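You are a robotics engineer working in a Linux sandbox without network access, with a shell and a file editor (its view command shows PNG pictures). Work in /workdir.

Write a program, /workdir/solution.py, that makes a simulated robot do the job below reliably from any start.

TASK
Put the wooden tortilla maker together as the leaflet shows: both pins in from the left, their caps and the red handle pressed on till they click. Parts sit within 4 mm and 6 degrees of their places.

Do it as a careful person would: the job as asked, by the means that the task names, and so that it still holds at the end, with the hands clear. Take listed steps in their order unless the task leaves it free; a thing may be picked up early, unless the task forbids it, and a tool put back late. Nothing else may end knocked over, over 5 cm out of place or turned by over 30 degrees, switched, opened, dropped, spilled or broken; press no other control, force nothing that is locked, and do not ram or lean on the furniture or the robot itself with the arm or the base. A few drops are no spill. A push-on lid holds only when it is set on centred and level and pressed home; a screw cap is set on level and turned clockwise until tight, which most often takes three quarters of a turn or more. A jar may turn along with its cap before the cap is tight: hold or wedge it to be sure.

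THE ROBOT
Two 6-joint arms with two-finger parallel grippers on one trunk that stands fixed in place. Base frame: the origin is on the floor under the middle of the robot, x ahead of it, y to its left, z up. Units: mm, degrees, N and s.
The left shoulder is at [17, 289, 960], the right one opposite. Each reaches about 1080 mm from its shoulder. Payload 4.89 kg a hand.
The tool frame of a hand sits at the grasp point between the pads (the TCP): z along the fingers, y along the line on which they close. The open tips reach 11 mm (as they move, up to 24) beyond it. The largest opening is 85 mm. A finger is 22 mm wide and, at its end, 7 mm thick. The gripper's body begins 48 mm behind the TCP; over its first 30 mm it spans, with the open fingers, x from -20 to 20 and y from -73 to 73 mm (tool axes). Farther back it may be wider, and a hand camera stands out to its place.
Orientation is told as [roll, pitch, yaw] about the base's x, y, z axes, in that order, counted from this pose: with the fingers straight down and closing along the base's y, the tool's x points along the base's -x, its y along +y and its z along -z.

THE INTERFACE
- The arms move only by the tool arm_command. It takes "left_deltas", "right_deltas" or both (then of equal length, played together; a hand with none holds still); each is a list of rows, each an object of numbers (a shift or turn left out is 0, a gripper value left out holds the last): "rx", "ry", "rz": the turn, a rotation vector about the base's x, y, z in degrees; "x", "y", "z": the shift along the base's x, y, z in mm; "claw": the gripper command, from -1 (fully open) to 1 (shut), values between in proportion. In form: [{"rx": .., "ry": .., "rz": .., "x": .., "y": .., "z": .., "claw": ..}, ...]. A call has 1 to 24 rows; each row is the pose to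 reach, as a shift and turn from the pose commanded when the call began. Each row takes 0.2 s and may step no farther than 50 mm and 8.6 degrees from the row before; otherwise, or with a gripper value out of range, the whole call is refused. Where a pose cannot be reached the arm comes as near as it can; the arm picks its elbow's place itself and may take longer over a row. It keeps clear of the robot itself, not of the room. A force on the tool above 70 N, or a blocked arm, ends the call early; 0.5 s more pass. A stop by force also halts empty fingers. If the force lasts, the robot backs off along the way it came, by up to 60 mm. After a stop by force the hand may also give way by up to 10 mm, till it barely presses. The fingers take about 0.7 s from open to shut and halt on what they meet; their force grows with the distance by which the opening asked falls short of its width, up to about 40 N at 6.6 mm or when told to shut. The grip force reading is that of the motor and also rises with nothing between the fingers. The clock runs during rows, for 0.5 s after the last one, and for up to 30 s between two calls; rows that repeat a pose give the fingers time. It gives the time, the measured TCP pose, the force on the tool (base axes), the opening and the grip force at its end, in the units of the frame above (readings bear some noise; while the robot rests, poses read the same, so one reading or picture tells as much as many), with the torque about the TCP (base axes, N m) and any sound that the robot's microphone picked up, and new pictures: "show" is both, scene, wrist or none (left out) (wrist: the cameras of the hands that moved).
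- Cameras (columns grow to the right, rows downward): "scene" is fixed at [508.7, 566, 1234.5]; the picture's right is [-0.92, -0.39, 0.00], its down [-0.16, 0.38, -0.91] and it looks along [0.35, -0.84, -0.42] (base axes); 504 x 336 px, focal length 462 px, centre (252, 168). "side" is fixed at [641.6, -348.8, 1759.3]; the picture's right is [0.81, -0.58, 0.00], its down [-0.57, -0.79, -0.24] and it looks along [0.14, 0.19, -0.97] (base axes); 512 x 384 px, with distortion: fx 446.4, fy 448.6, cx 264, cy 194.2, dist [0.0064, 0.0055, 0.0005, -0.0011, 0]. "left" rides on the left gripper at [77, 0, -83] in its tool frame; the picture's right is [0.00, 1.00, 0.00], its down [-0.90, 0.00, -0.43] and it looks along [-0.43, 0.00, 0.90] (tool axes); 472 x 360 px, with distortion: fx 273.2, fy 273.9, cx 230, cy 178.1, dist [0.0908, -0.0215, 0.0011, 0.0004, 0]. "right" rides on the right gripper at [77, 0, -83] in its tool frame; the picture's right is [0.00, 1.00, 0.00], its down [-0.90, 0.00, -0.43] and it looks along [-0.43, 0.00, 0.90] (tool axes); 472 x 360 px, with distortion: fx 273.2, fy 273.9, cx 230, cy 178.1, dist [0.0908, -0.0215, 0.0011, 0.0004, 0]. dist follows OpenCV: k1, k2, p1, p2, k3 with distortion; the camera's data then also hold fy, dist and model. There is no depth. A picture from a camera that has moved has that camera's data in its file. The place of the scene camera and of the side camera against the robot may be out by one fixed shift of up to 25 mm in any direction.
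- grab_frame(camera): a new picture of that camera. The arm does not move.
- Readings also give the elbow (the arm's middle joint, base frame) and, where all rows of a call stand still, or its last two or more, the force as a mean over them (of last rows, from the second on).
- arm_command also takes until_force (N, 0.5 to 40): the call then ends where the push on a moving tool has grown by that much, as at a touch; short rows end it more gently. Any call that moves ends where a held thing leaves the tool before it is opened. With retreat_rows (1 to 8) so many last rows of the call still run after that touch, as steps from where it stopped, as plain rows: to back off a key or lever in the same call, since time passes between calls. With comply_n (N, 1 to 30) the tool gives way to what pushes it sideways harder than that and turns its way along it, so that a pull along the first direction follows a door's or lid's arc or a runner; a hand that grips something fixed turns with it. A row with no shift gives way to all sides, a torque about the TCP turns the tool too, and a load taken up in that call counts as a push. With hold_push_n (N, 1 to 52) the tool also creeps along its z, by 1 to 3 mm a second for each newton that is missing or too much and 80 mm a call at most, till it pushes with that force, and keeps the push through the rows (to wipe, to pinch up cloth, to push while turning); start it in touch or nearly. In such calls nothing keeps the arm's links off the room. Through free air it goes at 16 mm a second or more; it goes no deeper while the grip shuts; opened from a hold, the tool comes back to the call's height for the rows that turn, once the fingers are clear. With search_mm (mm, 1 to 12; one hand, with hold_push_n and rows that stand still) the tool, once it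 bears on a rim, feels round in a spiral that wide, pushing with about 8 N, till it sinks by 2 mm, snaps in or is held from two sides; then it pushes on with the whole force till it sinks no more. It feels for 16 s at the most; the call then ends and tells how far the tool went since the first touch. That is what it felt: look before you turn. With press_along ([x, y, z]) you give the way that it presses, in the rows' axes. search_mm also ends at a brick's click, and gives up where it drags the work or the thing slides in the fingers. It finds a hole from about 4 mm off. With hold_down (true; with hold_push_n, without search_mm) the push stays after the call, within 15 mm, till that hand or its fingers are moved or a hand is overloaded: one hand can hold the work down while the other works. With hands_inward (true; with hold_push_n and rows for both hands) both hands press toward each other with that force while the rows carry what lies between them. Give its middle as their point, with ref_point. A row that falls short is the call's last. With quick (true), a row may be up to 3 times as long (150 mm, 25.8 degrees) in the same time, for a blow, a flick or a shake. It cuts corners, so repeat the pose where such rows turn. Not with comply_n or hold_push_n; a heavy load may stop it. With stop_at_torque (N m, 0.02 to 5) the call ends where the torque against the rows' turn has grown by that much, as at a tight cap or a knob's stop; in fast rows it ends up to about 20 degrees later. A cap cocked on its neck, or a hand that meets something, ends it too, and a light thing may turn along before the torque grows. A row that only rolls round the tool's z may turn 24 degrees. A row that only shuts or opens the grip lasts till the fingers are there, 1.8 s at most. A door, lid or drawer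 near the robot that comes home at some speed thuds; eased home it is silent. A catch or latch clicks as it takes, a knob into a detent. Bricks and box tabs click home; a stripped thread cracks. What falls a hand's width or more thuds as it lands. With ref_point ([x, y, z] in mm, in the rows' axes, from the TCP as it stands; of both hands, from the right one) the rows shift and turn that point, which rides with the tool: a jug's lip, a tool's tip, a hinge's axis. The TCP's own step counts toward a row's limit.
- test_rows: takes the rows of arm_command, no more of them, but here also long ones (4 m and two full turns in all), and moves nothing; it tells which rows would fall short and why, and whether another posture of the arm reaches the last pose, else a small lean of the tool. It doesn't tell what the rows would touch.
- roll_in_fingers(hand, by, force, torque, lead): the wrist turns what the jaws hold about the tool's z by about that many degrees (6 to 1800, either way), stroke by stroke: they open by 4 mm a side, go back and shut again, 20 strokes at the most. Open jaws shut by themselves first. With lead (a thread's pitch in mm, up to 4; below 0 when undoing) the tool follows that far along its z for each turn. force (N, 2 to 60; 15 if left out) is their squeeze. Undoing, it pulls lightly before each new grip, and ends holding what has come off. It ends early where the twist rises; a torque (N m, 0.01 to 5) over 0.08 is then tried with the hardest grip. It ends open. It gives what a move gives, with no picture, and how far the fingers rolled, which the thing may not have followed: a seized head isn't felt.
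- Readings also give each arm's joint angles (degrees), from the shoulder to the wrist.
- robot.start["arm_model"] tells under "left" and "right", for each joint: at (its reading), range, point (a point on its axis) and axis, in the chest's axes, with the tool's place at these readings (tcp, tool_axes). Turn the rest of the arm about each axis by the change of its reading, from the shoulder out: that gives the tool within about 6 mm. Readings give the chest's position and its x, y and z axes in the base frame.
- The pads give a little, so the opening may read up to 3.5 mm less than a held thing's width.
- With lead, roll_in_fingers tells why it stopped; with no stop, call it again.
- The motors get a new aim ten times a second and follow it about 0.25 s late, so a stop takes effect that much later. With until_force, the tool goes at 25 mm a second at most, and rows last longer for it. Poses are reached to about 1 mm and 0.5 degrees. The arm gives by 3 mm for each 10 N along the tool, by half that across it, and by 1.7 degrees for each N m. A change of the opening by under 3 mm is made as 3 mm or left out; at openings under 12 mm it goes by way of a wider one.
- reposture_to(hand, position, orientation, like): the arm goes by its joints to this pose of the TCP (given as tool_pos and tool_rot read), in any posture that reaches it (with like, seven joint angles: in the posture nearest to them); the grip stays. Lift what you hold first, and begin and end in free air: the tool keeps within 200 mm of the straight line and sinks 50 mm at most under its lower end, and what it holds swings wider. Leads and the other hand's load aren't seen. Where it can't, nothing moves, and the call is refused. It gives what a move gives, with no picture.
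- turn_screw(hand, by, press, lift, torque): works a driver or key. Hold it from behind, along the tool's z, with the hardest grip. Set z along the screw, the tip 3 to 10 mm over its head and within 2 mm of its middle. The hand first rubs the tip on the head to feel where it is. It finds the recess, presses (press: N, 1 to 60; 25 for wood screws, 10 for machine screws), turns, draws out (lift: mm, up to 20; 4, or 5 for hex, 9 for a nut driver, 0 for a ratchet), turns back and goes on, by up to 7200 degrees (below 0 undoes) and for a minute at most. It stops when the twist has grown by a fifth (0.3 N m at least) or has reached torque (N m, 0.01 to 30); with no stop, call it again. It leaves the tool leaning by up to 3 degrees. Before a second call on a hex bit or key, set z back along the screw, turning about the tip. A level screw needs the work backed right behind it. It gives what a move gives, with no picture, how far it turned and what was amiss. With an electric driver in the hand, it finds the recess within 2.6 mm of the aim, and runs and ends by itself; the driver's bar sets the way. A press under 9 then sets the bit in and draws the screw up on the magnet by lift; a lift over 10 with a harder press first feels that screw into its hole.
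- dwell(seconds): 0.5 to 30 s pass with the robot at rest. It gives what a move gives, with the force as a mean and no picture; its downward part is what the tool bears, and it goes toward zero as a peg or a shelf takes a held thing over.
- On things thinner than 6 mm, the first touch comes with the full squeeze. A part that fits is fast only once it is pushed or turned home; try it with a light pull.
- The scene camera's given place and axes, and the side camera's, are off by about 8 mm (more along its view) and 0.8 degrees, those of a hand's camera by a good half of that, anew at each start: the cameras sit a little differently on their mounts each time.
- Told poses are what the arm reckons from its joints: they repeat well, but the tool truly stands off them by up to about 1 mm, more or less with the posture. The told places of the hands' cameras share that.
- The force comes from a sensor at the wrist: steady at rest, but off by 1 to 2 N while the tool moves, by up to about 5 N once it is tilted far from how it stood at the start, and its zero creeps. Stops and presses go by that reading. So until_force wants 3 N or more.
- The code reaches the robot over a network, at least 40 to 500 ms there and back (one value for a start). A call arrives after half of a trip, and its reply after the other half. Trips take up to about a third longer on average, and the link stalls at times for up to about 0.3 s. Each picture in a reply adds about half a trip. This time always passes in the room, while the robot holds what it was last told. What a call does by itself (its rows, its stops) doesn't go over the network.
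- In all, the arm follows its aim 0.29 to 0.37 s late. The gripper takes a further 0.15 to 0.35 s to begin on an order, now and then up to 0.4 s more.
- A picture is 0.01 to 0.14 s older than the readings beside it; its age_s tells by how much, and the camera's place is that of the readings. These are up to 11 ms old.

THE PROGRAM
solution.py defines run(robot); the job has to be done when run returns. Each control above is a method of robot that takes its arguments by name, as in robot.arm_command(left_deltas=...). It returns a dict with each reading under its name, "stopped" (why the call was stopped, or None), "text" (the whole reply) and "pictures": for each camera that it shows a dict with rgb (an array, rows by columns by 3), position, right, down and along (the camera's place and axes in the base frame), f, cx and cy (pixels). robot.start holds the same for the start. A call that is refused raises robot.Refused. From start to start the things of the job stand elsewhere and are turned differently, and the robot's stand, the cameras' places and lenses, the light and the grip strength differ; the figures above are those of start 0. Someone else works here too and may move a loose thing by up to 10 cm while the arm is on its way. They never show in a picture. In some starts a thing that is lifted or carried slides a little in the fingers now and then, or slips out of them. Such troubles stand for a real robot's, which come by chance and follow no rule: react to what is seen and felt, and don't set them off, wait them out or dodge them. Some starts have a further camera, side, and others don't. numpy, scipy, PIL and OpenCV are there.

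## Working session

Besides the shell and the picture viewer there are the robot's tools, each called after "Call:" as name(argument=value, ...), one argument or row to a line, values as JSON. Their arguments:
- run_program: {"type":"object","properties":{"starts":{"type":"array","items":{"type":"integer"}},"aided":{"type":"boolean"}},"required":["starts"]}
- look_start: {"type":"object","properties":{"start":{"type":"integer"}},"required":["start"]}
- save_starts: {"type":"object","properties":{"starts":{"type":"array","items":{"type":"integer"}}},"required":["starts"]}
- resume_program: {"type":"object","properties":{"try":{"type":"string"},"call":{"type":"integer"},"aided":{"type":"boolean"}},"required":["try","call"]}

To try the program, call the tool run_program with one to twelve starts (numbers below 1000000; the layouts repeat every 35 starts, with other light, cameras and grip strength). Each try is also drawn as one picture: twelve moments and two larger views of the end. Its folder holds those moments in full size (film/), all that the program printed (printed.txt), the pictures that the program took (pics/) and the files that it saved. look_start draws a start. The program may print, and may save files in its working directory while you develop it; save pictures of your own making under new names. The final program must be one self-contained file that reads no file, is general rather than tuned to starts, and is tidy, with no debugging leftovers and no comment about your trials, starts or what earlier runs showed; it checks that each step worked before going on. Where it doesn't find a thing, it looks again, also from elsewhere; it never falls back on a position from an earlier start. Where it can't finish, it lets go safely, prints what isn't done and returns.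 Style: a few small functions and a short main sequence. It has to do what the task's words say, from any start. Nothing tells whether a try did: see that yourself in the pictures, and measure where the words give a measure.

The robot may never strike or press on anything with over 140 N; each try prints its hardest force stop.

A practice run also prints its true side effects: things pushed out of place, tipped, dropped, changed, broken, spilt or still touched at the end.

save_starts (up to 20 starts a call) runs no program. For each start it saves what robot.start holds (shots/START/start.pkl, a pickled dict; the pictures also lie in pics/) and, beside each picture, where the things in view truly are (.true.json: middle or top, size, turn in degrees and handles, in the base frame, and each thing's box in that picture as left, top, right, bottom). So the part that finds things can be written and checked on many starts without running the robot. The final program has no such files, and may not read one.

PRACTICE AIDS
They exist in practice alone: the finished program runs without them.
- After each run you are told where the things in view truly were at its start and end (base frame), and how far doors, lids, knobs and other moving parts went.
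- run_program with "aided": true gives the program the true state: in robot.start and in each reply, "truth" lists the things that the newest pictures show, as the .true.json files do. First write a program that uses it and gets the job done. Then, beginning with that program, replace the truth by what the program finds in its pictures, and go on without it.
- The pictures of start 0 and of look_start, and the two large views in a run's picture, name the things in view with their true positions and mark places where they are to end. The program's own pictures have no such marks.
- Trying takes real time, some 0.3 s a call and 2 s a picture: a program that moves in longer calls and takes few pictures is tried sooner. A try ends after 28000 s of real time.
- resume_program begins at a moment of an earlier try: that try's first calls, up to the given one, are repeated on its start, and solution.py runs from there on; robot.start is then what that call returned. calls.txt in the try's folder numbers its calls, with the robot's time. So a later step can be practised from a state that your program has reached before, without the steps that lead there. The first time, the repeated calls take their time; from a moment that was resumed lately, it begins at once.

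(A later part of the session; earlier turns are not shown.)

```bash
cd /workdir && cat src/80_steps.py
```

```text
# ---------------------------------------------------------------- handling

HELD = np.array([1.0, 0.2, 0.6, 0.4, 0.8, 0.4])
SLID = np.array([8.0, 0.3, 6.0, 0.6, 10.0, 0.6])
PLAY = np.array([1.0, 3.0, 0, 0, 0, 2.0])
ASTRAY = np.array([4.0, 4.0, 4.0, 4.0, 4.0, 4.0])


def apart(part, A, B):
    return norm(apply(A, part.shape.corners) - apply(B, part.shape.corners)).max()


def locate_base(job, views):
    """Makes sure that the bottom board is still about where it was, and refines its pose."""
    base, bodies = job.scene.base, job.scene.bodies
    was = base.T  #DBG
    align(views, base, FLAT * [6, 6, 0, 0, 0, 3], bodies)
    fit(views, {base: FLAT}, bodies)
    log("  base", delta(was, base.T), np.array([match([v], base, bodies) for v in views]))  #DBG
    if match(views, base, bodies) < 0.33:
        snap(job, views, "lost")  #DBG
        raise Trouble("the bottom board is no longer where it was")


def locate(job, views, part, usual, unusual):
    """Refines the pose of a held or mounted part, which may be farther off than usual; returns how well it matches."""
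    base, bodies, before, found = job.scene.base, job.scene.bodies, part.T, []

    def refine(spread, doubt):
        fit(views, {part: spread, base: FLAT}, bodies)
        found.append((match(views, part, bodies) - doubt, part.T))
        part.T = before

    refine(usual, 0)
    align(views, part, unusual, bodies)
    refine(unusual, 0.08)
    for view in views[1:] if part.kind in PIN_LENGTH else ():
        fit([view], {part: unusual * [0, 0, 1, 0, 1, 0]}, bodies, (8, 8, 3))
        align(views, part, unusual * [1, 0, 0.25, 0, 0, 0], bodies)
        refine(unusual, 0.05)
    quality, part.T = max(found, key=lambda f: f[0])
    log("  locate", part.kind, *[f"{q:.2f} " + (delta(pose(z=16), T @ inverse(before) @ pose(z=16)) if part.hand else delta(before, T)) for q, T in found])  #DBG
    snap(job, views, part.kind.replace(" ", ""))  #DBG
    return quality


def close_on(part, arm, T, grip, opening):
    """Brings the open fingers around a part and shuts them; returns the part's pose in the hand."""
    arm.open_to(opening)
    if not (arm.move(T @ pose(z=-28), step=20) and arm.move(T, step=4, until_force=6)):
        raise Trouble(f"the fingers met something at the {part.name}")
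    arm.open_to(0)
    log("gripped", arm.width, arm.force, arm.readings[arm.side + "_grip_force"], delta(T, arm.T))  #DBG
    if not -4 < arm.width - grip.width < 2.5:
        raise Trouble(f"the fingers missed the {part.name}")
    return shifted(inverse(grip.T), (inverse(arm.T) @ T)[:3, 3] * [1, 0, 1])


def grasp(job, part, plan):
    """Checks from just above that the part is still in its place, and grips it; returns its pose in the hand."""
    arm, before, part.last_grip = plan.arm, part.world(), plan.grip
    log("plan", part.kind, plan.arm.side, delta(pose(), plan.grip.T @ DOWN), plan.opening, *[turn_between(pose(), T).round() for T in (plan.taken, plan.put)])  #DBG
    job.rest(job.other(arm))
    job.travel(arm, arm.within_reach(before @ plan.taken @ plan.grip.T @ pose(0.25 * part.shape.radius * (not part.on), 0, -HOVER)))
    if arm.width < 60:
        arm.open_to(85)
    views = job.look(arm)
    if part.on:
        locate_base(job, views)
    quality = locate(job, views, part, PLAY, ASTRAY) if part.on else settle_around(views, part, job.scene.bodies, 5)
    log("hover", part.kind, round(quality, 2), delta(before, part.world()))  #DBG
    snap(job, views, "hover")  #DBG
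    if quality < 0.22 or apart(part, before, part.world()) > 10:
        raise Trouble(f"the {part.name} is no longer where it was")
    return close_on(part, arm, part.world() @ plan.taken @ plan.grip.T, plan.grip, plan.opening)


def take(job, part, plan):
    held = grasp(job, part, plan)
    if not part.on:
        part.came_from = *part.T[:2, 3], heading(part.T)
    part.T, part.hand, part.on = held, plan.arm.side, None


def let_go(job, arm, on=None):
    """Opens the hand and draws it back; what it held now lies on the table or is mounted."""
    part = job.load(arm)
    if part:
        T = arm.T @ part.T
        part.hand, part.on, part.T = None, on, inverse(on.T) @ T if on else lying(part.kind, *T[:2, 3], heading(T))
    arm.open_to(min(85, arm.width + 10))
    arm.move(arm.within_reach(arm.aimed @ pose(z=-50)), step=12)


def lead(job, arm, stops, force, step=2.0):
    """Leads the hand's load slowly through poses; returns how far it ends from the last."""
    tools = [arm.aimed] + [T @ inverse(job.load(arm).T) for T in stops]
    arm.follow([T for A, B in zip(tools, tools[1:]) for T in arm.line(A, B, step, 1.5) + [B]], until_force=force)
    log("lead", delta(stops[-1], arm.T @ job.load(arm).T), arm.force, arm.width)  #DBG
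    if "left the tool" in str(job.readings["stopped"]) or arm.width < 3:
        raise Trouble(f"the {job.load(arm).kind} has slipped out of the fingers")
    return norm(arm.T[:3, 3] - tools[-1][:3, 3])


def put_down(job, arm, spot):
    job.travel(arm, shifted(spot, 30 * UP) @ inverse(job.load(arm).T))
    lead(job, arm, [shifted(spot, -2 * UP)], 4, 3)
    let_go(job, arm)


def present_grip(job, arm):
    return Grip(inverse(job.load(arm).T), arm.width, 0)


def free_hands(job):
    """Lays what a hand holds back where it came from, or on some other free spot."""
    for arm in filter(job.load, job.arms):
        part, yaws = job.load(arm), np.array([0, 45, -45, 90, -90, 135, -135, 180])
        home = [T for T in [lying(part.kind, *part.came_from)] if job.scene.has_room(part, T, 4)]
        for spot in itertools.chain(home, free_spots(job.scene, part, arm.T[:3, 3], heading(arm.T @ part.T) + yaws)):
            put = way_to_put(job.scene, arm, part, [shifted(spot, rise * UP) for rise in (30, 14)], present_grip(job, arm))
            if put is not None:
                put_down(job, arm, spot @ put)
                break
        else:
            raise Trouble(f"there is no room to lay the {part.name} down")


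def hand_over(job, part):
    """Passes a tipped lever or block from hand to hand, which gives it a quarter turn."""
    plan, meeting, upright, grip = plan_handover(job.scene, job.arms, part)
    giver, taker = plan.arm, job.other(plan.arm)
    take(job, part, plan)
    job.travel(giver, meeting @ inverse(part.T))
    job.travel(taker, meeting @ upright @ grip.T @ pose(z=-HOVER))
    taker.open_to(60)
    if locate(job, job.look(taker, giver), part, HELD, SLID) < 0.3:
        raise Trouble(f"the {part.name} has slipped in the fingers")
    part.becomes(part.name, close_on(part, taker, giver.T @ part.T @ upright @ grip.T, grip, 54))
    part.hand = taker.side
    let_go(job, giver)
    job.rest(giver)


def turn_upright(job, part):
    free_hands(job)
    if part.name == "cap":
        plan, upright = plan_tipping(job.scene, job.arms, part)
        take(job, part, plan)
        part.becomes(part.name, part.T @ upright)
    else:
        hand_over(job, part)
    free_hands(job)


def drag(job, part, plan, path):
    arm, held = plan.arm, grasp(job, part, plan)
    tools = [arm.aimed] + [T @ inverse(held) for T in path]
    arrived = arm.follow([T for A, B in zip(tools, tools[1:]) for T in arm.line(A, B, 40, 8)], until_force=30)
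    log("dragged", delta(path[-1], arm.T @ held), arm.force, arm.width)  #DBG
    T = arm.T @ held
    part.T = lying(part.kind, *T[:2, 3], heading(T))
    let_go(job, arm)
    quality = settle_around(job.look(arm), part, job.scene.bodies, 15)
    log("slid", round(quality, 2), delta(T, part.T))  #DBG
    if not arrived or quality < 0.4:
        raise Trouble(f"the {part.name} did not slide all the way")


def slide(job, part, goals):
    """Slides a part over the table, stretch by stretch, to the first of the goals that it can get to; tells whether there is one."""
    for plan, path in filter(None, (plan_drag(job.scene, job.arms, part, goal) for goal in goals)):
        log("drag", delta(pose(), path[-1]), part.kind)  #DBG
        for stretch in np.array_split(path, 1 + len(path) // 20):
            drag(job, part, plan, stretch)
        return True
    return False


def make_way(job, part):
    """Slides a part that cannot be lifted where it lies toward both hands, or else the bottom board away from it."""
    scene, base, middle = job.scene, job.scene.base, apply(part.T, part.shape.middle)[:2]
    shifts = [np.r_[shift, 0] for radius in (30, 55, 80, 110) for shift in ring(0, 0, radius, 12)]
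    nearer = [shifted(part.T, shift) for shift in sorted(shifts, key=lambda s: norm(middle + s[:2] - SHARED))]
    away = [shifted(base.T, shift) for shift in shifts if unit(shift[:2]) @ unit(base.T[:2, 3] - middle) > 0.4]
    return not part.on and any(slide(job, thing, (T for T in goals if frees(scene, job.arms, part, thing, T))) for thing, goals in ((part, nearer), (base, away)))


def stop_over(job, part, way, arms, limit):
    """Lays a part down where one of the arms can take it for its way; tells whether there is such a place."""
    plan, spot = plan_stopover(job.scene, holds(part, job.arms, limit), arms, part, way)
    if plan:
        take(job, part, plan)
        put_down(job, plan.arm, spot @ plan.put)
    return bool(plan)


def fetch(job, part, host, stops, arms):
    """Brings a part over its stops on a host, in two grips if need be; returns the arm and the stops as the part will pass them."""
    if part.kind != part.name:
        turn_upright(job, part)
    for _ in range(6):
        way = [shifted(host.world() @ stops[0], 40 * UP)] + [host.world() @ T for T in stops]
        for arm in filter(job.load, arms):
            put = way_to_put(job.scene, arm, part, way, present_grip(job, arm), 0)
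            if put is not None:
                job.travel(arm, way[0] @ put @ inverse(part.T))
                return arm, [T @ put for T in stops]
        free_hands(job)
        if plan := plan_transfer(job.scene, holds(part, arms), part, part.world(), way):
            take(job, part, plan)
        elif not (stop_over(job, part, way, arms, WEAK) or make_way(job, part) or stop_over(job, part, way, arms, NO_LIFT)):
            break
    raise Trouble(f"there is no way to take the {part.name} to its place")


def aim(job, arm, host, stops, *sights):
    """Brings the hand's load to the first of its stops on a host, while the other hand's camera looks on.

    A thin pin is easily mistaken for a line behind it: if it seems to have slid, it is looked at from a second place."""
    part, base, other, goal = job.load(arm), job.scene.base, job.other(arm), stops[0]
    avoid = [host.world() @ T @ inverse(part.T) for T in stops]

    def witness():
        return any(job.watch(other, apply(host.world(), sight), 0, 70, 30, 110, avoid) for sight in sights)

    eyes = [arm, other] if witness() else [arm]
    for _ in range(5):
        views, held = job.look(*eyes), part.T
        locate_base(job, views)
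        if host is not base:
            locate(job, views, host, PLAY, 2 * PLAY)
        quality = locate(job, views, part, HELD, SLID)
        if part.kind in PIN_LENGTH and apart(part, held, part.T) > 3 and witness():
            part.T = held
            quality = locate(job, views + job.look(other), part, HELD, SLID)
        if quality < 0.2 and (other in eyes or part.kind != "long pin"):
            raise Trouble(f"the {part.name} has slipped in the fingers")
        miss = apart(part, arm.T @ part.T, host.world() @ goal)
        log("aim", delta(host.world() @ goal, arm.T @ part.T))  #DBG
        if lead(job, arm, [host.world() @ goal], 5, 5) > 4:
            raise Trouble(f"the {part.name} met something")
        if miss < 3:
            return eyes
    raise Trouble(f"the {part.name} does not come to rest")


def enter(job, arm, host, stops, force):
    """Leads the hand's load through its stops on a host; where it catches, it is tried again a little to each side."""
    stops = [host.world() @ T for T in stops]
    way = unit(stops[-1][:3, 3] - stops[-2][:3, 3])
    u = stops[-1][:3, 1]
    v = np.cross(way, u)
    for offset in (0 * u, u, -u, v, -v):
        way_in = [shifted(T, 1.8 * offset) for T in stops]
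        if lead(job, arm, way_in, force) < 3.5:
            return
        lead(job, arm, way_in[-2:-1], force)
    raise Trouble(f"the {job.load(arm).kind} does not go into its place")


def check_seat(job, part, seat, eyes):
    """Looks whether a part that was just let go of sits at its seat on the bottom board."""
    views = job.look(*eyes)
    locate_base(job, views)
    part.T = seat
    quality = locate(job, views, part, PLAY, ASTRAY)
    log("CHECK", part.kind, round(quality, 2), delta(seat, part.T))  #DBG
    if quality < 0.25:
        part.T, part.on = None, None
    part.home = part.on and apart(part, seat, part.T) < 5 and abs(part.T - seat)[0, 3] < 2.6
    if not part.home:
        raise Trouble(f"the {part.name} does not sit right")


def bring_within_reach(job, part):
    """Slides the bottom board by its fork to where both hands can work on a pin or the handle."""
    scene, base = job.scene, job.scene.base
    places = list(itertools.product(range(int(scene.edge) + 180, 960, 20), range(-320, 40, 20), (0, -15, 15)))
    for _ in range(4):
        if suits(scene, job.arms, base.T, part, 15):
            return
        free_hands(job)
        goals = (lying(base.kind, *place) for place in sorted(places, key=lambda p: norm(p[:2] - base.T[:2, 3]) + 4 * abs(p[2])))
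        if not slide(job, base, (T for T in goals if scene.has_room(base, T, 12) and suits(scene, job.arms, T, part, 45))):
            break
    raise Trouble("there is no room to work on the bottom board")


def stand_by(job, arm, contact, width, travel=25):
    """Puts the fingers just before a contact on the bottom board; returns where on the hand that contact will be."""
    other, contacts = job.other(arm), [job.scene.base.T @ contact @ pose(x) for x in (-6, travel)]
    for tool in ways_to_push(job.scene, arm, contacts, width, 0):
        if all(hands_apart(arm, T @ tool, width, other, other.T, other.width, 12) for T in contacts):
            job.travel(arm, contacts[0] @ tool @ pose(z=-45))
            arm.open_to(width)
            if not arm.move(contacts[0] @ tool, step=5, until_force=6):
                raise Trouble(f"the {arm.side} hand met something")
            return inverse(tool)
    raise Trouble(f"the {arm.side} hand cannot get at the work")


def hold_against(job, arm, contact, width):
    """Lays the fingers against the work, so that it cannot slide away from the other hand."""
    finger = stand_by(job, arm, contact, width)
    if arm.move(shifted(arm.aimed, 14 * (arm.T @ finger)[:3, 0]), step=1.5, until_force=3):
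        raise Trouble(f"the {arm.side} hand found nothing to hold against")
    log("touch", delta(job.scene.base.T @ contact, arm.T @ finger))  #DBG
    return finger


def step_back(arm, finger):
    arm.move(shifted(arm.aimed, -5 * (arm.T @ finger)[:3, 0]), step=3)
    arm.move(arm.within_reach(arm.aimed @ pose(z=-50)), step=12)


def close_in(job, push):
    """Moves the right hand by a shift and the left one against it."""
    shares = np.r_[np.linspace(0, 1, 2 + int(norm(push) / 2))[1:], 1, 1]
    right, left = ([dict(zip("xyz", map(float, sign * share * push))) for share in shares] for sign in (1, -1))
    job.right.command(right, left_deltas=left)
    job.right.aimed, job.left.aimed = shifted(job.right.aimed, push), shifted(job.left.aimed, -push)


def press_till_click(job, part, left_finger, right_finger):
    """Both hands press toward each other, ever harder, till a part clicks home."""
    way, idle, total = (job.right.T @ right_finger)[:3, 0], job.right.force, 0
    while not job.heard_click() and total < 36 and (idle - job.right.force) @ way < 54:
        close_in(job, 2.5 * way)
        total += 2.5
    log("  press", total, job.right.force, job.left.force, job.heard_click())  #DBG
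    close_in(job, -total * way)
    step_back(job.left, left_finger)
    step_back(job.right, right_finger)
    part.home = job.heard_click()
    if not part.home:
        raise Trouble(f"the {part.name} does not click")


def look_at_ends(job, part):
    arm, views = min(job.arms, key=lambda a: norm(a.base - part.T[:3, 3])), []
    job.rest(job.other(arm))
    for turn in (0, 180):
        if any(job.watch(arm, part.T[:3, 3], heading(part.T) + turn, spread, 20, 55) for spread in (30, 60)):
            views += job.look(arm)
    quality = settle_any_way(views, part, job.scene.bodies, (0, 180)) if views else 0
    snap(job, views, "mouth")  #DBG
    if quality < 0.35:
        raise Trouble(f"the {part.name} is no longer where it was")


def find_mouth(job, part):
    """Looks into both ends of a cap or the handle to tell which one is open; a cap that stands on end is laid down first."""
    for _ in range(3):
        look_at_ends(job, part)
        if part.kind == part.name:
            return
        turn_upright(job, part)
    raise Trouble("the cap does not stay on its side")


def seek_base(job, arm):
    """Looks for the bottom board around where it was; returns by how much it has moved."""
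    base, before, views = job.scene.base, job.scene.base.T, []
    sights = [before[:3, 3] + (0, np.copysign(aside, arm.base[1]), 100) for aside in (0, 70, 140)]
    for turn in (-35, 35):
        if any(job.watch(arm, sight, np.degrees(arm.bearing(before @ DOWN)) + turn, 30, 20, 120) for sight in sights):
            views += job.look(arm)
    if not views or find(base, views, TopView(views, before[:2, 3] - 300, before[:2, 3] + 300), job.scene.bodies) < FOUND:
        base.T = before
    log("seek", delta(before, base.T))  #DBG
    snap(job, views, "seek")  #DBG
    return apart(base, before, base.T)


def hands_off(job):
    """Notes what has slipped out of the fingers, and draws empty hands back from the work."""
    job.left.command([{"x": 0.0}] * 4)
    for arm in job.arms:
        part = job.load(arm)
        if part and arm.width < 3:
            part.hand, part.T = None, None
        if not job.load(arm) and not hand_fits(job.scene, arm.T, arm.width, 15):
            let_go(job, arm)


def recover(job):
    """After trouble: takes the hands off the work and finds out where things are now."""
    for part in job.scene.parts:
        part.shunned, part.last_grip = part.last_grip if job.tries > 1 else None, None
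    hands_off(job)
    for arm in filter(job.load, job.arms):
        moved = seek_base(job, job.other(arm))
        job.rest(job.other(arm))
        if moved > 6:
            return
    free_hands(job)
    job.survey()


# ---------------------------------------------------------------- the steps of the leaflet

def corner_first(corner, rim_height, start, to_stop):
    """The way down into a tight slot: one corner dips in and finds its side, the other follows, and the part slides to the slot's stop."""
    tipped = pose(*corner, roll=-190 / corner[1]) @ inverse(pose(*corner))
    above, below = rim_height + 4, rim_height - 3
    return [pose(start, 0, above + 2), pose(0, 3, above) @ tipped, pose(0, 3, below) @ tipped, pose(0, -2, below) @ tipped,
            pose(0, -2.3, below), pose(0, -1.5, below - 3), pose(-to_stop, 0, below - 6), pose(-to_stop, 0, 1), pose(0.4 * to_stop, 0, -0.5)]


WAYS_DOWN = {"top board": corner_first((0, -30, 0), 24.9, -12, -2.2), "lever": corner_first((0, -12, -11.6), 27.6, 0, 2.5)}


def lay_in(job, part):
    seat, base = SEATS[part.name], job.scene.base
    arm, stops = fetch(job, part, base, [seat @ T for T in WAYS_DOWN[part.name]], job.arms)
    eyes = aim(job, arm, base, stops, seat[:3, 3] + 15 * UP)
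    if lead(job, arm, [base.T @ T for T in stops], 15) > 4.5:
        raise Trouble(f"the {part.name} does not go into its place")
    let_go(job, arm, base)
    check_seat(job, part, seat, eyes)


def set_block(job, block, top):
    seat, base = SEATS["block"], job.scene.base
    arm, stops = fetch(job, block, top, [shifted(seat, 22 * UP), seat], job.arms)
    eyes = aim(job, arm, top, stops, seat[:3, 3] + 15 * UP)
    goal, pushes = top.world() @ stops[-1], [{"search_mm": 4}, {}]
    lead(job, arm, [goal], 6)
    while (arm.T @ block.T - goal)[2, 3] > 4:
        if not pushes:
            raise Trouble("the block does not go onto its dowels")
        arm.command([{"x": 0.0}] * 4, hold_push_n=10, press_along=[0, 0, -1], **pushes.pop())
        arm.trim(1)
        log("search", len(pushes), delta(goal, arm.T @ block.T), arm.force)  #DBG
    let_go(job, arm, base)
    check_seat(job, block, top.T @ stops[-1], eyes)


def insert_pin(job, pin):
    seat, length, left, right, base = SEATS[pin.kind], PIN_LENGTH[pin.kind], job.left, job.right, job.scene.base
    bring_within_reach(job, pin)
    if not pin.on:
        _, stops = fetch(job, pin, base, [seat @ pose(-length - 20), seat @ pose(42 - length)], [left])
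        aim(job, left, base, stops, *(apply(seat, (x, 0, 0)) for x in (40 - length / 2, 0, 40)))
    backing = hold_against(job, right, far_side_of(seat), 14)
    if not pin.on:
        enter(job, left, base, stops, np.clip(0.55 * job.readings["left_grip_force"], 13, 20))
        let_go(job, left, base)
    out = -(inverse(seat) @ pin.T)[0, 3]
    finger = stand_by(job, left, shifted(seat @ pose(-out - HEAD - 4), -UP), 0, out + 10)
    way = (base.T @ seat)[:3, 0]
    for force in (10, 20, 30):
        left.move(shifted(left.aimed, (out + 14) * way), step=3, until_force=force)
        out = (right.T @ backing - left.T @ finger)[:3, 3] @ way - 2 * seat[1, 3] - HEAD
        log("out", round(out, 1), left.force, right.force)  #DBG
        pin.T = seat @ pose(-max(out, 0))
        if out < 2:
            break
    step_back(left, finger)
    step_back(right, backing)
    pin.home = abs(out) < 3
    if not pin.home:
        raise Trouble(f"the {pin.kind} does not go all the way in")


def cap_pin(job, pin):
    seat, left, right, base = far_side_of(SEATS[pin.kind]) @ pose(-9), job.left, job.right, job.scene.base
    bring_within_reach(job, pin)
    caps = [part for part in job.scene.parts if part.name == "cap" and not part.home]
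    cap = job.load(right) or min(caps, key=lambda part: norm((part.world() - base.T @ seat)[:3, 3]))
    if not cap.on:
        if not cap.hand:
            find_mouth(job, cap)
        _, stops = fetch(job, cap, base, [seat @ pose(-18), seat], [right])
        aim(job, right, base, stops, seat[:3, 3])
    backing = hold_against(job, left, pin.T @ pose(-HEAD), 0)
    if not cap.on:
        job.sounds.clear()
        enter(job, right, base, stops, 15)
        let_go(job, right, base)
    finger = hold_against(job, right, seat @ pose(-9.5), 0)
    press_till_click(job, cap, backing, finger)


def fit_handle(job, handle, lever):
    seat, left, right, base = SEATS["handle"], job.left, job.right, job.scene.base
    bring_within_reach(job, handle)
    if not handle.on:
        if not handle.hand:
            find_mouth(job, handle)
        _, stops = fetch(job, handle, lever, [seat @ pose(-33), seat], [right])
        aim(job, right, lever, stops, (-200, 0, 0))
        job.sounds.clear()
        enter(job, right, lever, stops, 8)
        let_go(job, right, base)
    job.rest(left)
    backing = hold_against(job, right, BEHIND_BAR, ASTRIDE)
    finger = hold_against(job, left, lever.T @ HANDLE_END, 0)
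    press_till_click(job, handle, finger, backing)
```

```bash
cd /workdir && cat src/90_main.py src/95_debug.py; cut -c1-200 runs/030_start71/log.txt | grep -v "found\|ways" | head -80
```

```text
def attempt(job, step, *parts):
    """Does a step; after trouble it finds out how things stand and tries again."""
    for job.tries in range(8):
        try:
            if job.tries:
                recover(job)
            return step(job, *parts)
        except (Trouble, job.robot.Refused) as trouble:
            log("TROUBLE", trouble, STATE["calls"])  #DBG
            checkpoint(job, f"t{STATE['calls']}")  #DBG
            reason = trouble
    raise Trouble(reason)


def stand_clear(job):
    """Lays down what the hands hold and takes them away from the work."""
    for action in (hands_off, free_hands, lambda job: job.rest(job.left), lambda job: job.rest(job.right)):
        try:
            action(job)
        except (Trouble, job.robot.Refused) as trouble:
            print(f"While standing clear, {trouble}.")


def leaflet(scene):
    _, top, lever, handle, block, _, _, long_pin, short_pin = scene.parts
    return [
        ("finding the parts", Job.survey),
        ("the top board", lay_in, top),
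        ("the long pin", insert_pin, long_pin),
        ("the long pin's cap", cap_pin, long_pin),
        ("the block", set_block, block, top),
        ("bringing the fork within reach", bring_within_reach, short_pin),
        ("the lever", lay_in, lever),
        ("the short pin", insert_pin, short_pin),
        ("the short pin's cap", cap_pin, short_pin),
        ("the handle", fit_handle, handle, lever),
    ]


def run(robot):
    job = Job(robot)
    job = STATE["job"] = STATE["restore"](robot) if "restore" in STATE else job  #DBG
    steps = leaflet(job.scene)
    steps = steps[STATE.get("first", 0):STATE.get("last", 99)]  #DBG
    try:
        while steps:
            checkpoint(job, str([s[0] for s in leaflet(job.scene)].index(steps[0][0])))  #DBG
            attempt(job, *steps[0][1:])
            steps.pop(0)
        print("The tortilla maker is put together.")
    except Trouble as trouble:
        print(f"Stopped because {trouble}. Not done: {', '.join(step[0] for step in steps)}.")
    stand_clear(job)


import pickle, time, os  #DBG
np.set_printoptions(precision=2, suppress=True, linewidth=200)  #DBG
STATE = {"n": 0, "job": None}  #DBG
def log(*a):  #DBG
    print(f"[{STATE['job'].readings['time_s']:.0f}]", *a, file=open("log.txt", "a"))  #DBG
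    if a[0] == "TROUBLE": print(f"[{STATE['job'].readings['time_s']:.0f}]", *a[1:])  #DBG
def vlog(*a): pass  #DBG
def truth_error(p): return "" if p.T is None else (p.T[:2, 3].round(), round(heading(p.T)))  #DBG
def delta(A, B): M = inverse(A) @ B; return "(" + " ".join(f"{v:.1f}" for v in M[:3, 3]) + " | " + " ".join(f"{v:.1f}" for v in turn_between(np.eye(4), M)) + ")"  #DBG
def sounds(job): return [l for l in job.readings["text"].split("\n") if not l.startswith(("left_", "right_", "time_s", "chest", "left joints", "right joints", "truth"))]  #DBG
def keep_views(job, views): pass  #DBG
def part_state(job): return [(p.kind, p.T, p.hand, (p.on is not None) + bool(p.home)) for p in job.scene.parts]  #DBG
def snap(job, views, label):  #DBG
    STATE["n"] += 1  #DBG
    pickle.dump(([(v.picture, v.side, v.mount, v.tools, {a.side: max(a.width, 0) for a in job.arms}, v.error) for v in views], part_state(job), job.readings.get("truth")), open(f"s{STATE['n']:03d}_{label}.pkl", "wb"))  #DBG
def checkpoint(job, label):  #DBG
    log("CHECKPOINT", label, STATE.get("calls"))  #DBG
    pickle.dump((part_state(job), job.mounts, [(b.kind, b.T, [vars(p) for p in b.shape.prisms]) for b in job.scene.fixtures], job.robot.start.get("arm_model")), open(f"cp_{label}.pkl", "wb"))  #DBG
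def restore(robot, path, calls=0):  #DBG
    STATE["calls"] = calls  #DBG
    parts, mounts, fixtures, model = pickle.load(open(path, "rb"))  #DBG
    robot.start["arm_model"] = model  #DBG
    job = STATE["job"] = Job(robot); job.mounts = mounts  #DBG
    for p, (k, T, h, on) in zip(job.scene.parts, parts): p.T, p.hand, p.on, p.home = T, h, job.scene.base if on else None, on == 2  #DBG
    for k, T, ps in fixtures:  #DBG
        prisms = [Prism.__new__(Prism) for _ in ps]  #DBG
        for p, v in zip(prisms, ps): vars(p).update(v)  #DBG
        job.scene.fixtures.append(Body(k, T, shape=Shape(prisms, spacing=15)))  #DBG
    job.scene.edge = job.scene.fixtures[0].T[0, 3]  #DBG
    for p, (k, T, h, on) in zip(job.scene.parts, parts): p.becomes(k, p.T); p.came_from = (0, 0, 0)  #DBG
    if "cp_t" in path: recover(job)  #DBG
    return job  #DBG
def note(arm, rows, options, reply):  #DBG
    STATE["calls"] = STATE.get("calls", 0) + 1  #DBG
    extra = sounds(STATE["job"])  #DBG
    if extra or reply["stopped"]: log("  !", arm.side, [e.replace("the force on the tool changed by as much as was asked; the commanded pose now lies on the row's line, as far along as the tool got", "UF") for e in extra])  #DBG
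[0] CHECKPOINT 0 None
[40] CHECKPOINT 1 18
[40] plan top board right (125.0 -6.8 46.8 | 15.7 -15.7 89.0) 38 [0. 0. 0.] [0. 0. 0.]
[72] hover top board 0.77 (-0.6 -0.6 0.0 | 0.0 0.0 0.0)
[80] gripped 18.1 [-0.62 -0.06  0.39] 32.0 (-0.1 -0.3 0.1 | -0.1 0.1 0.1)
[86]   ! right ['the right forearm leant on something, up to 52 N', 'stops so far: 1', 'stopped in row 24 (right hand): the arm was blocked (forearm on something outside); the commanded pose is now th
[86] TROUBLE the right arm was stopped on its way 26
[86] CHECKPOINT t26 26
[87]   ! left ['the right forearm leant on something, up to 17 N', 'stops so far: 1']
[87] vantage left 22.5 40 0 0
[92]   ! left ['the right forearm leant on something, up to 17 N', 'stops so far: 1']
[94]   ! left ['the right forearm leant on something, up to 15 N', 'stops so far: 1']
[94] vantage left 7.5 40 0 90
[97]   ! left ['the right forearm leant on something, up to 12 N', 'stops so far: 1']
[98]   ! left ['the right forearm leant on something, up to 12 N', 'stops so far: 1']
[98] seek (0.4 -0.1 0.0 | 0.0 0.0 -0.0)
[104]   ! left ['the right forearm leant on something, up to 16 N', 'stops so far: 1']
[110]   ! right ['the right forearm leant on something, up to 13 N', 'stops so far: 1']
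[113]   ! right ['stops so far: 1', 'stopped in row 12 (right hand): UF']
[113] lead (0.3 -0.2 5.5 | 0.1 0.2 -0.2) [-0.7 -0.1 -2.2] 18.1
[115]   ! right ['stops so far: 1']
[117]   ! right ['stops so far: 1']
[119]   ! right ['stops so far: 1']
[121]   ! right ['stops so far: 1']
[122]   ! right ['stops so far: 1']
[125]   ! right ['stops so far: 1']
[126]   ! right ['stops so far: 1']
[129]   ! right ['stops so far: 1']
[130]   ! right ['stops so far: 1']
[133]   ! right ['stops so far: 1']
[134]   ! right ['stops so far: 1']
[137]   ! right ['stops so far: 1']
[138]   ! right ['stops so far: 1']
[140]   ! right ['stops so far: 1']
[144]   ! left ['stops so far: 1']
[145]   ! left ['stops so far: 1']
[148]   ! left ['stops so far: 1']
[149]   ! left ['stops so far: 1']
[152]   ! left ['stops so far: 1']
[153]   ! left ['stops so far: 1']
[153] plan top board left (125.0 6.8 46.8 | -15.7 15.7 89.0) 38 [0. 0. 0.] [0. 0. 0.]
[180]   ! left ['stops so far: 1']
[181]   ! left ['stops so far: 1']
[182]   ! left ['stops so far: 1']
[182] hover top board 0.4 (-1.2 -1.1 0.0 | 0.0 0.0 0.2)
[185]   ! left ['stops so far: 1']
[186]   ! left ['stops so far: 1']
[189]   ! left ['stops so far: 1']
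[190]   ! left ['stops so far: 1']
[190] gripped 0.0 [-0.66  0.21  0.32] 23.4 (0.3 -0.4 0.1 | -0.1 -0.1 -0.1)
[190] TROUBLE the fingers missed the top board 61
[190] CHECKPOINT t61 61
[192]   ! left ['stops so far: 1']
[194]   ! left ['stops so far: 1']
[195]   ! left ['stops so far: 1']
[201]   ! left ['stops so far: 1']
[202]   ! left ['stops so far: 1']
[206]   ! right ['stops so far: 1']
[208]   ! right ['stops so far: 1']
[210]   ! right ['stops so far: 1']
[212]   ! right ['stops so far: 1']
[214]   ! right ['stops so far: 1']
[215]   ! right ['stops so far: 1']
[218]   ! right ['stops so far: 1']
[219]   ! right ['stops so far: 1']
[222]   ! right ['stops so far: 1']
[224]   ! right ['stops so far: 1']
[226]   ! right ['stops so far: 1']
[230]   ! left ['stops so far: 1']
[232]   ! left ['stops so far: 1']
[233]   ! left ['stops so far: 1']
[236]   ! left ['stops so far: 1']
[237]   ! left ['stops so far: 1']
[240]   ! left ['stops so far: 1']
[241]   ! left ['stops so far: 1']
[241] plan top board right (125.0 -6.8 46.8 | 15.7 -15.7 89.0) 38 [0. 0. 0.] [0. 0. 0.]
[260]   ! left ['stops so far: 1']
[265]   ! right ['stops so far: 1']
[267]   ! right ['stops so far: 1']
[267] hover top board 0.77 (-0.1 -0.7 0.0 | 0.0 0.0 0.1)
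```

```bash
cd /workdir && ls runs/030_start71 | head -50; ls runs/030_start71/film; grep -n "blocked" runs/030_start71/log.txt | cut -c1-500; sed -n 18,30p runs/030_start71/calls.txt | cut -c1-300
```

```text
calls.txt
cp_0.pkl
cp_1.pkl
cp_t129.pkl
cp_t164.pkl
cp_t195.pkl
cp_t232.pkl
cp_t26.pkl
cp_t268.pkl
cp_t61.pkl
cp_t92.pkl
film
film.png
log.txt
pics
printed.txt
s001_survey.pkl
s002_hover.pkl
s003_seek.pkl
s004_survey.pkl
s005_hover.pkl
s006_survey.pkl
s007_hover.pkl
s008_seek.pkl
s009_survey.pkl
s010_hover.pkl
s011_seek.pkl
s012_survey.pkl
s013_hover.pkl
s014_survey.pkl
s015_hover.pkl
s016_seek.pkl
s017_survey.pkl
s018_hover.pkl
s019_seek.pkl
s020_survey.pkl
s021_hover.pkl
solution.py
00_0s.png
01_24s.png
02_78s.png
03_104s.png
04_133s.png
05_190s.png
06_260s.png
07_326s.png
08_412s.png
09_513s.png
10_675s.png
11_812s.png
19:[86]   ! right ['the right forearm leant on something, up to 52 N', 'stops so far: 1', 'stopped in row 24 (right hand): the arm was blocked (forearm on something outside); the commanded pose is now the measured one']
125:[280]   ! right ['the right forearm leant on something, up to 64 N', 'stops so far: 2', 'stopped in row 24 (right hand): the arm was blocked (forearm on something outside); the commanded pose is now the measured one']
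184:[391]   ! right ['the right forearm leant on something, up to 29 N', 'stops so far: 3', 'stopped in row 4 (right hand): the arm was blocked (forearm on something outside); the commanded pose is now the measured one']
290:[585]   ! right ['the right forearm leant on something, up to 45 N', 'stops so far: 4', 'stopped in row 24 (right hand): the arm was blocked (forearm on something outside); the commanded pose is now the measured one']
349:[692]   ! right ['the right forearm leant on something, up to 18 N', 'stops so far: 5', 'stopped in row 3 (right hand): the arm was blocked; the commanded pose is now the measured one']
18 39.5 s arm_command
19 65.1 s arm_command
20 70.5 s arm_command
21 71.8 s arm_command
22 73.8 s arm_command
23 75.3 s arm_command
24 77.8 s arm_command
25 79.5 s arm_command
26 85.5 s arm_command
27 87.2 s arm_command
28 92.4 s arm_command
29 93.7 s arm_command
30 97.1 s arm_command
```

```bash
cd /workdir && cat src/40_vision.py src/45_fit.py
```

```text
# ---------------------------------------------------------------- seeing

class Body:
    """A thing with a shape and a pose: in the base frame, or in that of the hand or the body that carries it."""

    def __init__(self, kind, T, hand=None, shape=None):
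        self.name, self.kind, self.T, self.hand, self.on = kind, kind, T, hand, None
        self.shape = shape or SHAPES[kind]
        self.came_from, self.last_grip, self.shunned, self.home = None, None, None, False

    def becomes(self, kind, T):
        self.kind, self.shape, self.T = kind, SHAPES[kind], T

    def world(self, tools=None):
        return tools[self.hand] @ self.T if self.hand else self.on.T @ self.T if self.on else self.T


@functools.lru_cache(None)
def pads(width):
    tip, half = fingertip(width), width / 2
    outline = [(-11, tip - 37), (11, tip - 37), *ring(6.5, tip - 4.5, 4.5, 16)[:5], *ring(-6.5, tip - 4.5, 4.5, 16)[4:9]]
    return Shape([Prism(1, s * half, s * (half + 6.6), outline) for s in (1, -1)], spacing=2, outline_only=True)


@functools.lru_cache(None)
def gripper(width):
    """The hand without its pads; the camera's housing is the last prism."""
    tip, half = fingertip(width), width / 2
    prisms = [box(-20, 20, -30, 30, -78, -48), Prism(2, -290, -78, ring(0, 0, 43, 8, 22.5)), box(-62, -38, -22, 22, -122, -74)]
    for s in (1, -1):
        links = [(half, tip - 36), (half + 26, tip - 32), (half + 33, tip - 45), (half / 3 + 61, -65), (half / 3 + 61, -88), (0, -88), (0, -55)]
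        links = cv2.convexHull(np.float32(links))[:, 0] * (s, 1)
        prisms += [box(-10, 10, s * (half + 6.5), s * (half + 16), tip - 38, tip - 2), Prism(0, -20, 20, links)]
    return Shape(prisms + [box(38, 112, -19, 19, -128, -76)], spacing=12)


class View:
    """A picture of a hand's camera, with the poses and openings of both hands."""

    def __init__(self, picture, side, mount, tools, widths):
        self.picture, self.side, self.mount, self.tools = picture, side, mount, tools
        self.rgb = cv2.GaussianBlur(picture["rgb"].astype(np.float32), (0, 0), 0.6)
        self.told = pose(*picture["position"])
        self.told[:3, :3] = Rotation.from_matrix(np.c_[picture["right"], picture["down"], picture["along"]]).as_matrix()
        self.error = np.zeros(6)
        self.pads = {s: Body("pads", np.eye(4), s, pads(round(w, 1))) for s, w in widths.items()}
        self.hands = [Body("gripper", np.eye(4), s, gripper(round(w))) for s, w in widths.items()] + list(self.pads.values())

    @property
    def camera(self):
        return self.told @ twist(self.mount + self.error)

    def shine(self):
        """High on narrow things that are brighter than their surroundings and rich in fine lines."""
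        grey = np.log(self.rgb.mean(2) + 10)
        fine = cv2.GaussianBlur(abs(grey - cv2.GaussianBlur(grey, (0, 0), 1.5)), (0, 0), 1)
        bright = cv2.morphologyEx(grey, cv2.MORPH_TOPHAT, np.ones((31, 31), np.uint8))
        return np.sqrt(fine / (fine + 0.025) * (bright + 0.04) / (bright + 0.18))

    def project(self, points):
        c = self.picture
        local = apply(inverse(self.camera), points)
        x, y = np.moveaxis(local[..., :2] / np.maximum(local[..., 2:], 1), -1, 0)
        k1, k2, p1, p2, k3 = c.get("dist", np.zeros(5))
        r = np.minimum(x * x + y * y, 2)
        radial = 1 + r * (k1 + r * (k2 + r * k3))
        u = x * radial + 2 * p1 * x * y + p2 * (r + 2 * x * x)
        v = y * radial + 2 * p2 * x * y + p1 * (r + 2 * y * y)
        return np.where(r[..., None] < 2, np.stack([c["f"] * u + c["cx"], c.get("fy", c["f"]) * v + c["cy"]], -1), -99)

    def place_of(self, body):
        """Where a body is; what the camera's own hand holds shares the error of this view."""
        T = body.world(self.tools)
        return self.camera @ inverse(self.told @ twist(self.mount)) @ T if body.hand == self.side else T

    def shows(self, points, bodies=(), but=None):
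        """Which points lie in the picture and are hidden neither by the bodies nor by a hand."""
        uv, eye = self.project(points), self.camera[:3, 3]
        shown = ((uv > 4) & (uv < np.array(self.rgb.shape[1::-1]) - 5)).all(1)
        for body in [*bodies, *self.hands]:
            if body is not but and shown.any():
                to_body = inverse(self.place_of(body))
                own = body.kind == "gripper" and body.hand == self.side
                shown[shown] = ~body.shape.hides(apply(to_body, points[shown]), apply(to_body, eye), skip_last=own)
        return shown

    def shows_well(self, points, bodies):
        """The same without the points that the blur of a hand's outline reaches."""
        shown, camera = self.shows(points, bodies), self.camera
        blur = 6 / self.picture["f"] * norm(points - camera[:3, 3])[:, None]
        for way in (camera[:3, 0], -camera[:3, 0], camera[:3, 1]):
            shown[shown] = self.shows((points + blur * way)[shown])
        return shown

    def sample(self, uv, image=None):
        uv = np.float32(uv)
        return cv2.remap(self.rgb if image is None else image, uv[..., 0], uv[..., 1], cv2.INTER_LINEAR, borderMode=cv2.BORDER_REPLICATE)


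class Edges:
    """The edge points of a body that a view shows, and the picture's contrast across each of them."""

    def __init__(self, view, body, others):
        self.view, self.body = view, body
        T = view.place_of(body)
        index = body.shape.seen_from(apply(inverse(T), view.camera[:3, 3]))
        if body.kind in PIN_LENGTH:
            index = index[(body.shape.points[index, 0] < 0) | (abs(body.shape.tangents[index, 0]) < 0.9)]
        self.index = index[view.shows(apply(T, body.shape.points[index]), others, but=body)]

    def measure(self, reach):
        view, shape, index = self.view, self.body.shape, self.index
        T, camera = view.place_of(self.body), view.camera
        self.points = apply(T, shape.points[index])
        self.uv = view.project(self.points)
        along = unit(view.project(self.points + 0.1 * shape.tangents[index] @ T[:3, :3].T) - self.uv)
        across = np.c_[-along[:, 1], along[:, 0]]
        local = apply(inverse(camera), self.points)
        self.rate = np.c_[across, -(across * local[:, :2]).sum(1) / local[:, 2]] * (view.picture["f"] / local[:, 2:]) @ camera[:3, :3].T
        outward = np.where((self.rate @ T[:3, :3] * (shape.n1 + shape.n2)[index]).sum(1) < 0, -1, 1)[:, None]
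        across, self.rate = across * outward, self.rate * outward
        steps = np.arange(-reach - 1.25, reach + 1.3, 0.5)
        grid = self.uv[:, None] + across[:, None] * steps[:, None]
        profile = np.mean([view.sample(grid + k * along[:, None]) for k in (-2.2, -0.7, 0.7, 2.2)], axis=0)
        level = profile.mean((1, 2), keepdims=True) + 8
        light = (profile / level) ** 2.2 * np.sqrt(level * 100) / 2.2
        self.contrast = norm(light[:, 3:] - light[:, :-3])
        self.trust = np.where(self.points[:, 2] < TABLE + (4.5 if self.body.kind == "bottom board" else 1.5), 0.15, 1.0)
        self.offsets = steps[:-3] + 0.75

    def peaks(self):
        """For each point: how many pixels off the nearest clear edge lies, and how clear it is."""
        c, offsets = self.contrast, self.offsets
        merit = (c[:, 1:-1] >= c[:, 2:]) * (c[:, 1:-1] > c[:, :-2]) * np.sqrt(c[:, 1:-1]) * np.exp(-(offsets[1:-1] / offsets[-1]) ** 2)
        i, j = np.arange(len(c)), merit.argmax(1) + 1
        before, peak, after = c[i, j - 1], c[i, j], c[i, j + 1]
        found = merit.max(1) > 0
        return found * (offsets[j] + 0.25 * (before - after) / np.minimum(before - 2 * peak + after, -1e-6)), found * np.clip((peak - 3) / 9, 0, 1)

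    def slopes(self, frame):
        """Pixels across the edges for each mm and degree of a twist about a frame."""
        return np.c_[self.rate @ frame[:3, :3], np.radians(np.cross(self.points - frame[:3, 3], self.rate)) @ frame[:3, :3]]


class Shaft(Edges):
    """The middle line of a lying pin, in mm. Bright steel shows streaks all along it: its outline is where they end."""

    ACROSS = np.arange(-14, 14.1, 0.25)
    LEEWAY = 1.8

    def __init__(self, view, body, others):
        self.view, self.body = view, body
        x = np.arange(5, PIN_LENGTH[body.kind])
        shown = view.shows(apply(view.place_of(body), np.outer(x, [1, 0, 0])), others, but=body)
        self.index = x[ndimage.binary_erosion(shown, iterations=3) & (shown.sum() > 25)]
        self.trust = np.full(len(self.index), 0.4 if body.hand else 0.25)

    def sections(self, slope, length):
        """The mean brightness across pieces of about this length."""
        grid = self.points[:, None] + (self.ACROSS + slope * self.along[:, None])[..., None] * self.rate[0]
        strip = np.log(self.view.sample(self.view.project(grid)) + 30)
        return np.array([piece.mean(0) for piece in np.array_split(strip, 1 + len(strip) // length)])

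    def sharpness(self, slope):
        return (np.gradient(self.sections(slope, 200), axis=1) ** 2).sum()

    def scores(self, slope):
        contrast = norm(np.gradient(self.sections(slope, 40), axis=1)).mean(0)
        beyond = abs(np.arange(-8, 8.1, 0.25)) - 4
        bands = [abs(beyond) < 0.3, beyond < 0, (beyond > self.blur) & (beyond < self.blur + 2)]
        return np.correlate(contrast / (contrast + 0.02), sum(w * band / band.sum() for w, band in zip((0.6, 0.4, -1), bands)), "valid")

    def measure(self, reach):
        T = self.view.place_of(self.body)
        self.points, self.along = apply(T, np.outer(self.index, [1, 0, 0])), self.index - self.index.mean()
        sight = self.view.camera[:3, 3] - self.points.mean(0)
        across = unit(np.cross(T[:3, 0], sight))
        self.rate = np.tile(across * np.copysign(1, across[2]), (len(self.index), 1))
        self.blur = 0.3 + 1.3 * norm(sight) / self.view.picture["f"]
        slope = 0.0
        for step in (0.008 + 0.003 * reach, 0.003):
            slope = max(slope + step * np.arange(-6, 7), key=self.sharpness)
        score = self.scores(slope)
        offsets = (np.arange(len(score)) - len(score) // 2) / 4
        best = np.argmax(score * np.exp(-(offsets / (self.LEEWAY * reach)) ** 2))
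        self.miss, self.clarity = offsets[best] + slope * self.along, np.clip(score[best] / 0.25, 0, 1)

    def peaks(self):
        return self.miss, np.full(len(self.miss), self.clarity)


class HeldShaft(Shaft):
    """The same for a pin in the air that is seen from the side: its underside shows as a dark line."""

    LEEWAY = np.inf

    def sharpness(self, slope):
        return self.scores(slope).max()

    def scores(self, slope):
        pieces = self.sections(slope, 8).mean(2)
        far, below, under, dark, top = (np.roll(pieces, -int(4 * at), 1)[:, 28:-28] for at in (-7, -4.75, -3, -2.25, 3))
        fall, unrest = np.maximum(below - under, 0), abs(far - below)
        return (fall / (fall + 0.25) * np.clip((top - dark) / 0.1, 0, 1) - 0.5 * unrest / (unrest + 0.3)).mean(0)


FLAT = np.array([1.0, 1, 0, 0, 0, 1])
MOUNT_SPREAD = np.array([4, 4, 4, 0.4, 0.4, 0.4])
VIEW_SPREAD = np.array([0.3, 0.3, 0.3, 0.03, 0.03, 0.03])


def pivot(body):
    """The frame about which a body is varied: between the pads if it is held, else at its middle."""
    return pose(z=16) if body.hand else body.T @ pose(*body.shape.middle)


def vary(body, by):
    frame = pivot(body)
    body.T = frame @ twist(by) @ np.linalg.solve(frame, body.T)


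def body_slopes(edges, body):
    return edges.slopes(edges.view.place_of(body) @ inverse(body.T) @ pivot(body))


def gather(views, bodies, others):
    """The visible edges of the bodies and of what is mounted on them."""
    bodies = [*bodies, *(b for b in others if b.on in bodies and b not in bodies)]
    found = [Edges(view, body, others) for view in views for body in bodies]
    for view, pin in itertools.product(views, (body for body in bodies if body.kind in PIN_LENGTH)):
        if not pin.hand:
            found.append(Shaft(view, pin, others))
        elif abs(unit(apply(inverse(view.tools[pin.hand]), view.camera[:3, 3]))[1]) > 0.3:
            found.append(HeldShaft(view, pin, others))
    return [e for e in found if len(e.index) > 5]


def align(views, body, span, others=()):
    """Moves a body, within the span, to where most of its edges meet contrast."""
    edges = [e for e in gather(views, [body], others) if not isinstance(e, Shaft)]
    if not edges:
        return
    for e in edges:
        e.measure(24)
    every = slice(None, None, 1 + sum(len(e.index) for e in edges) // 600)
    slopes = np.float32(np.concatenate([body_slopes(e, body) for e in edges])[every] * span)
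    merit = np.concatenate([e.contrast / (e.contrast + 15) * e.trust[:, None] for e in edges])[every]
    best, rng = np.zeros((1, 6)), np.random.default_rng(0)
    for scale, blur in ((1, 2.0), (0.3, 1.0), (0.1, 0.5)):
        tries = np.clip(np.resize(best, (2000, 6)) + rng.uniform(-scale, scale, (2000, 6)), -1, 1)
        columns = np.clip(2 * np.float32(tries) @ slopes.T + merit.shape[1] / 2, 0, merit.shape[1] - 1).astype(np.int32)
        scores = ndimage.gaussian_filter1d(merit, blur)[np.arange(len(merit)), columns].sum(1)
        best = tries[np.argsort(-scores * (1 - 0.02 * ((tries * (span > 0)) ** 2).sum(1)))[:8]]
    vary(body, best[0] * span)


def fit(views, spreads, others=(), reaches=(3, 2, 2), calibrate=False):
    """Least squares on the edges: the bodies' poses, a small error of each view and, if asked, the cameras' mounts.

    The poses come out as the arm of the first view reckons."""
    edges = gather(views, spreads, others)
    unknown = {**spreads, **{view: VIEW_SPREAD * (1 if calibrate else 0.5 if view.side == views[0].side else 2.5) for view in views}}
    mounts = {view.side: view.mount for view in views if calibrate}
    if calibrate:
        unknown.update({side: MOUNT_SPREAD for side in mounts})
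        edges += [Edges(view, view.pads[view.side], others) for view in views]
    slot = {key: slice(6 * i, 6 * i + 6) for i, key in enumerate(unknown)}
    scale = np.concatenate(list(unknown.values()))
    total = np.zeros(len(scale))
    for reach in reaches if edges else ():
        rows, misses, weights = [], [], []
        for e in edges:
            e.measure(reach)
            miss, clarity = e.peaks()
            J = np.zeros((len(miss), len(scale)))
            for body in {e.body, e.body.on} & slot.keys():
                J[:, slot[body]] = body_slopes(e, body)
            if e.body.hand != e.view.side:
                J[:, slot[e.view]] = -e.slopes(e.view.camera)
            if calibrate:
                J[:, slot[e.view.side]] = -e.slopes(e.view.camera)
            rows.append(J * scale)
            misses.append(miss)
            weights.append(clarity * e.trust)
        J, miss, weight, step = np.concatenate(rows), np.concatenate(misses), np.concatenate(weights), np.zeros(len(scale))
        for width in (0.5, 0.3, 0.22, 0.22):
            weighted = J.T * (0.7 * weight / (1 + ((miss - J @ step) / (width * reach)) ** 2))
            step = np.linalg.solve(weighted @ J + np.eye(len(scale)), weighted @ miss - total)
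        total += step
        step *= scale
        for body in spreads:
            vary(body, step[slot[body]])
        for view in views:
            view.error += step[slot[view]]
        for side, mount in mounts.items():
            mount += step[slot[side]]


def match(views, body, others=(), rims_only=False):
    """The share of a body's visible edges that the pictures bear out."""
    hit, total = 0.0, 5.0
    for e in gather(views, [body], others):
        e.measure(2)
        miss, clarity = e.peaks()
        weight = e.trust * (body.shape.is_rim[e.index] if rims_only else 1)
        hit += weight @ (clarity * np.exp(-miss ** 2))
        total += weight.sum()
    return hit / total


def trace_pin(views, body, others, span, turns):
    """Fits a lying pin by its shine against its own shadow; returns the correlation."""
    length, frame = PIN_LENGTH[body.kind] + HEAD, body.T @ pose(-HEAD)
    x, y = np.meshgrid(np.arange(-span - 10, length + span + 11), np.arange(-span - 20, span + 21))
    points = apply(frame, np.stack([x, y, 0 * x], -1))
    total, weights = np.zeros(x.shape), 1e-6
    for view in views:
        weight = view.shows(points.reshape(-1, 3), others, but=body).reshape(x.shape) * (300 / norm(points - view.camera[:3, 3])) ** 4
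        total, weights = total + weight * view.sample(view.project(points), view.shine), weights + weight
    best = 0.0, body.T
    cells = np.stack([x - length / 2, y, 0 * x], -1)[span:-span, span:-span]
    for yaw in np.add.outer(turns, np.linspace(-1200, 1200, 25) / length).ravel():
        u, v, _ = np.moveaxis(apply(pose(length / 2, yaw=-yaw), cells), -1, 0)
        outline = np.clip(np.minimum(np.where(u < HEAD, 8.5, 4.5) - abs(v), length / 2 + 0.5 - abs(u - length / 2)) / 2 + 0.5, 0, 1)
        _, score, _, at = cv2.minMaxLoc(cv2.matchTemplate(np.float32(total / weights), np.float32(outline), cv2.TM_CCOEFF_NORMED))
        if score > best[0]:
            best = score, frame @ pose(length / 2 + at[0] - span, at[1] - span, yaw=yaw) @ pose(HEAD - length / 2)
    body.T = best[1]
    return best[0]
```

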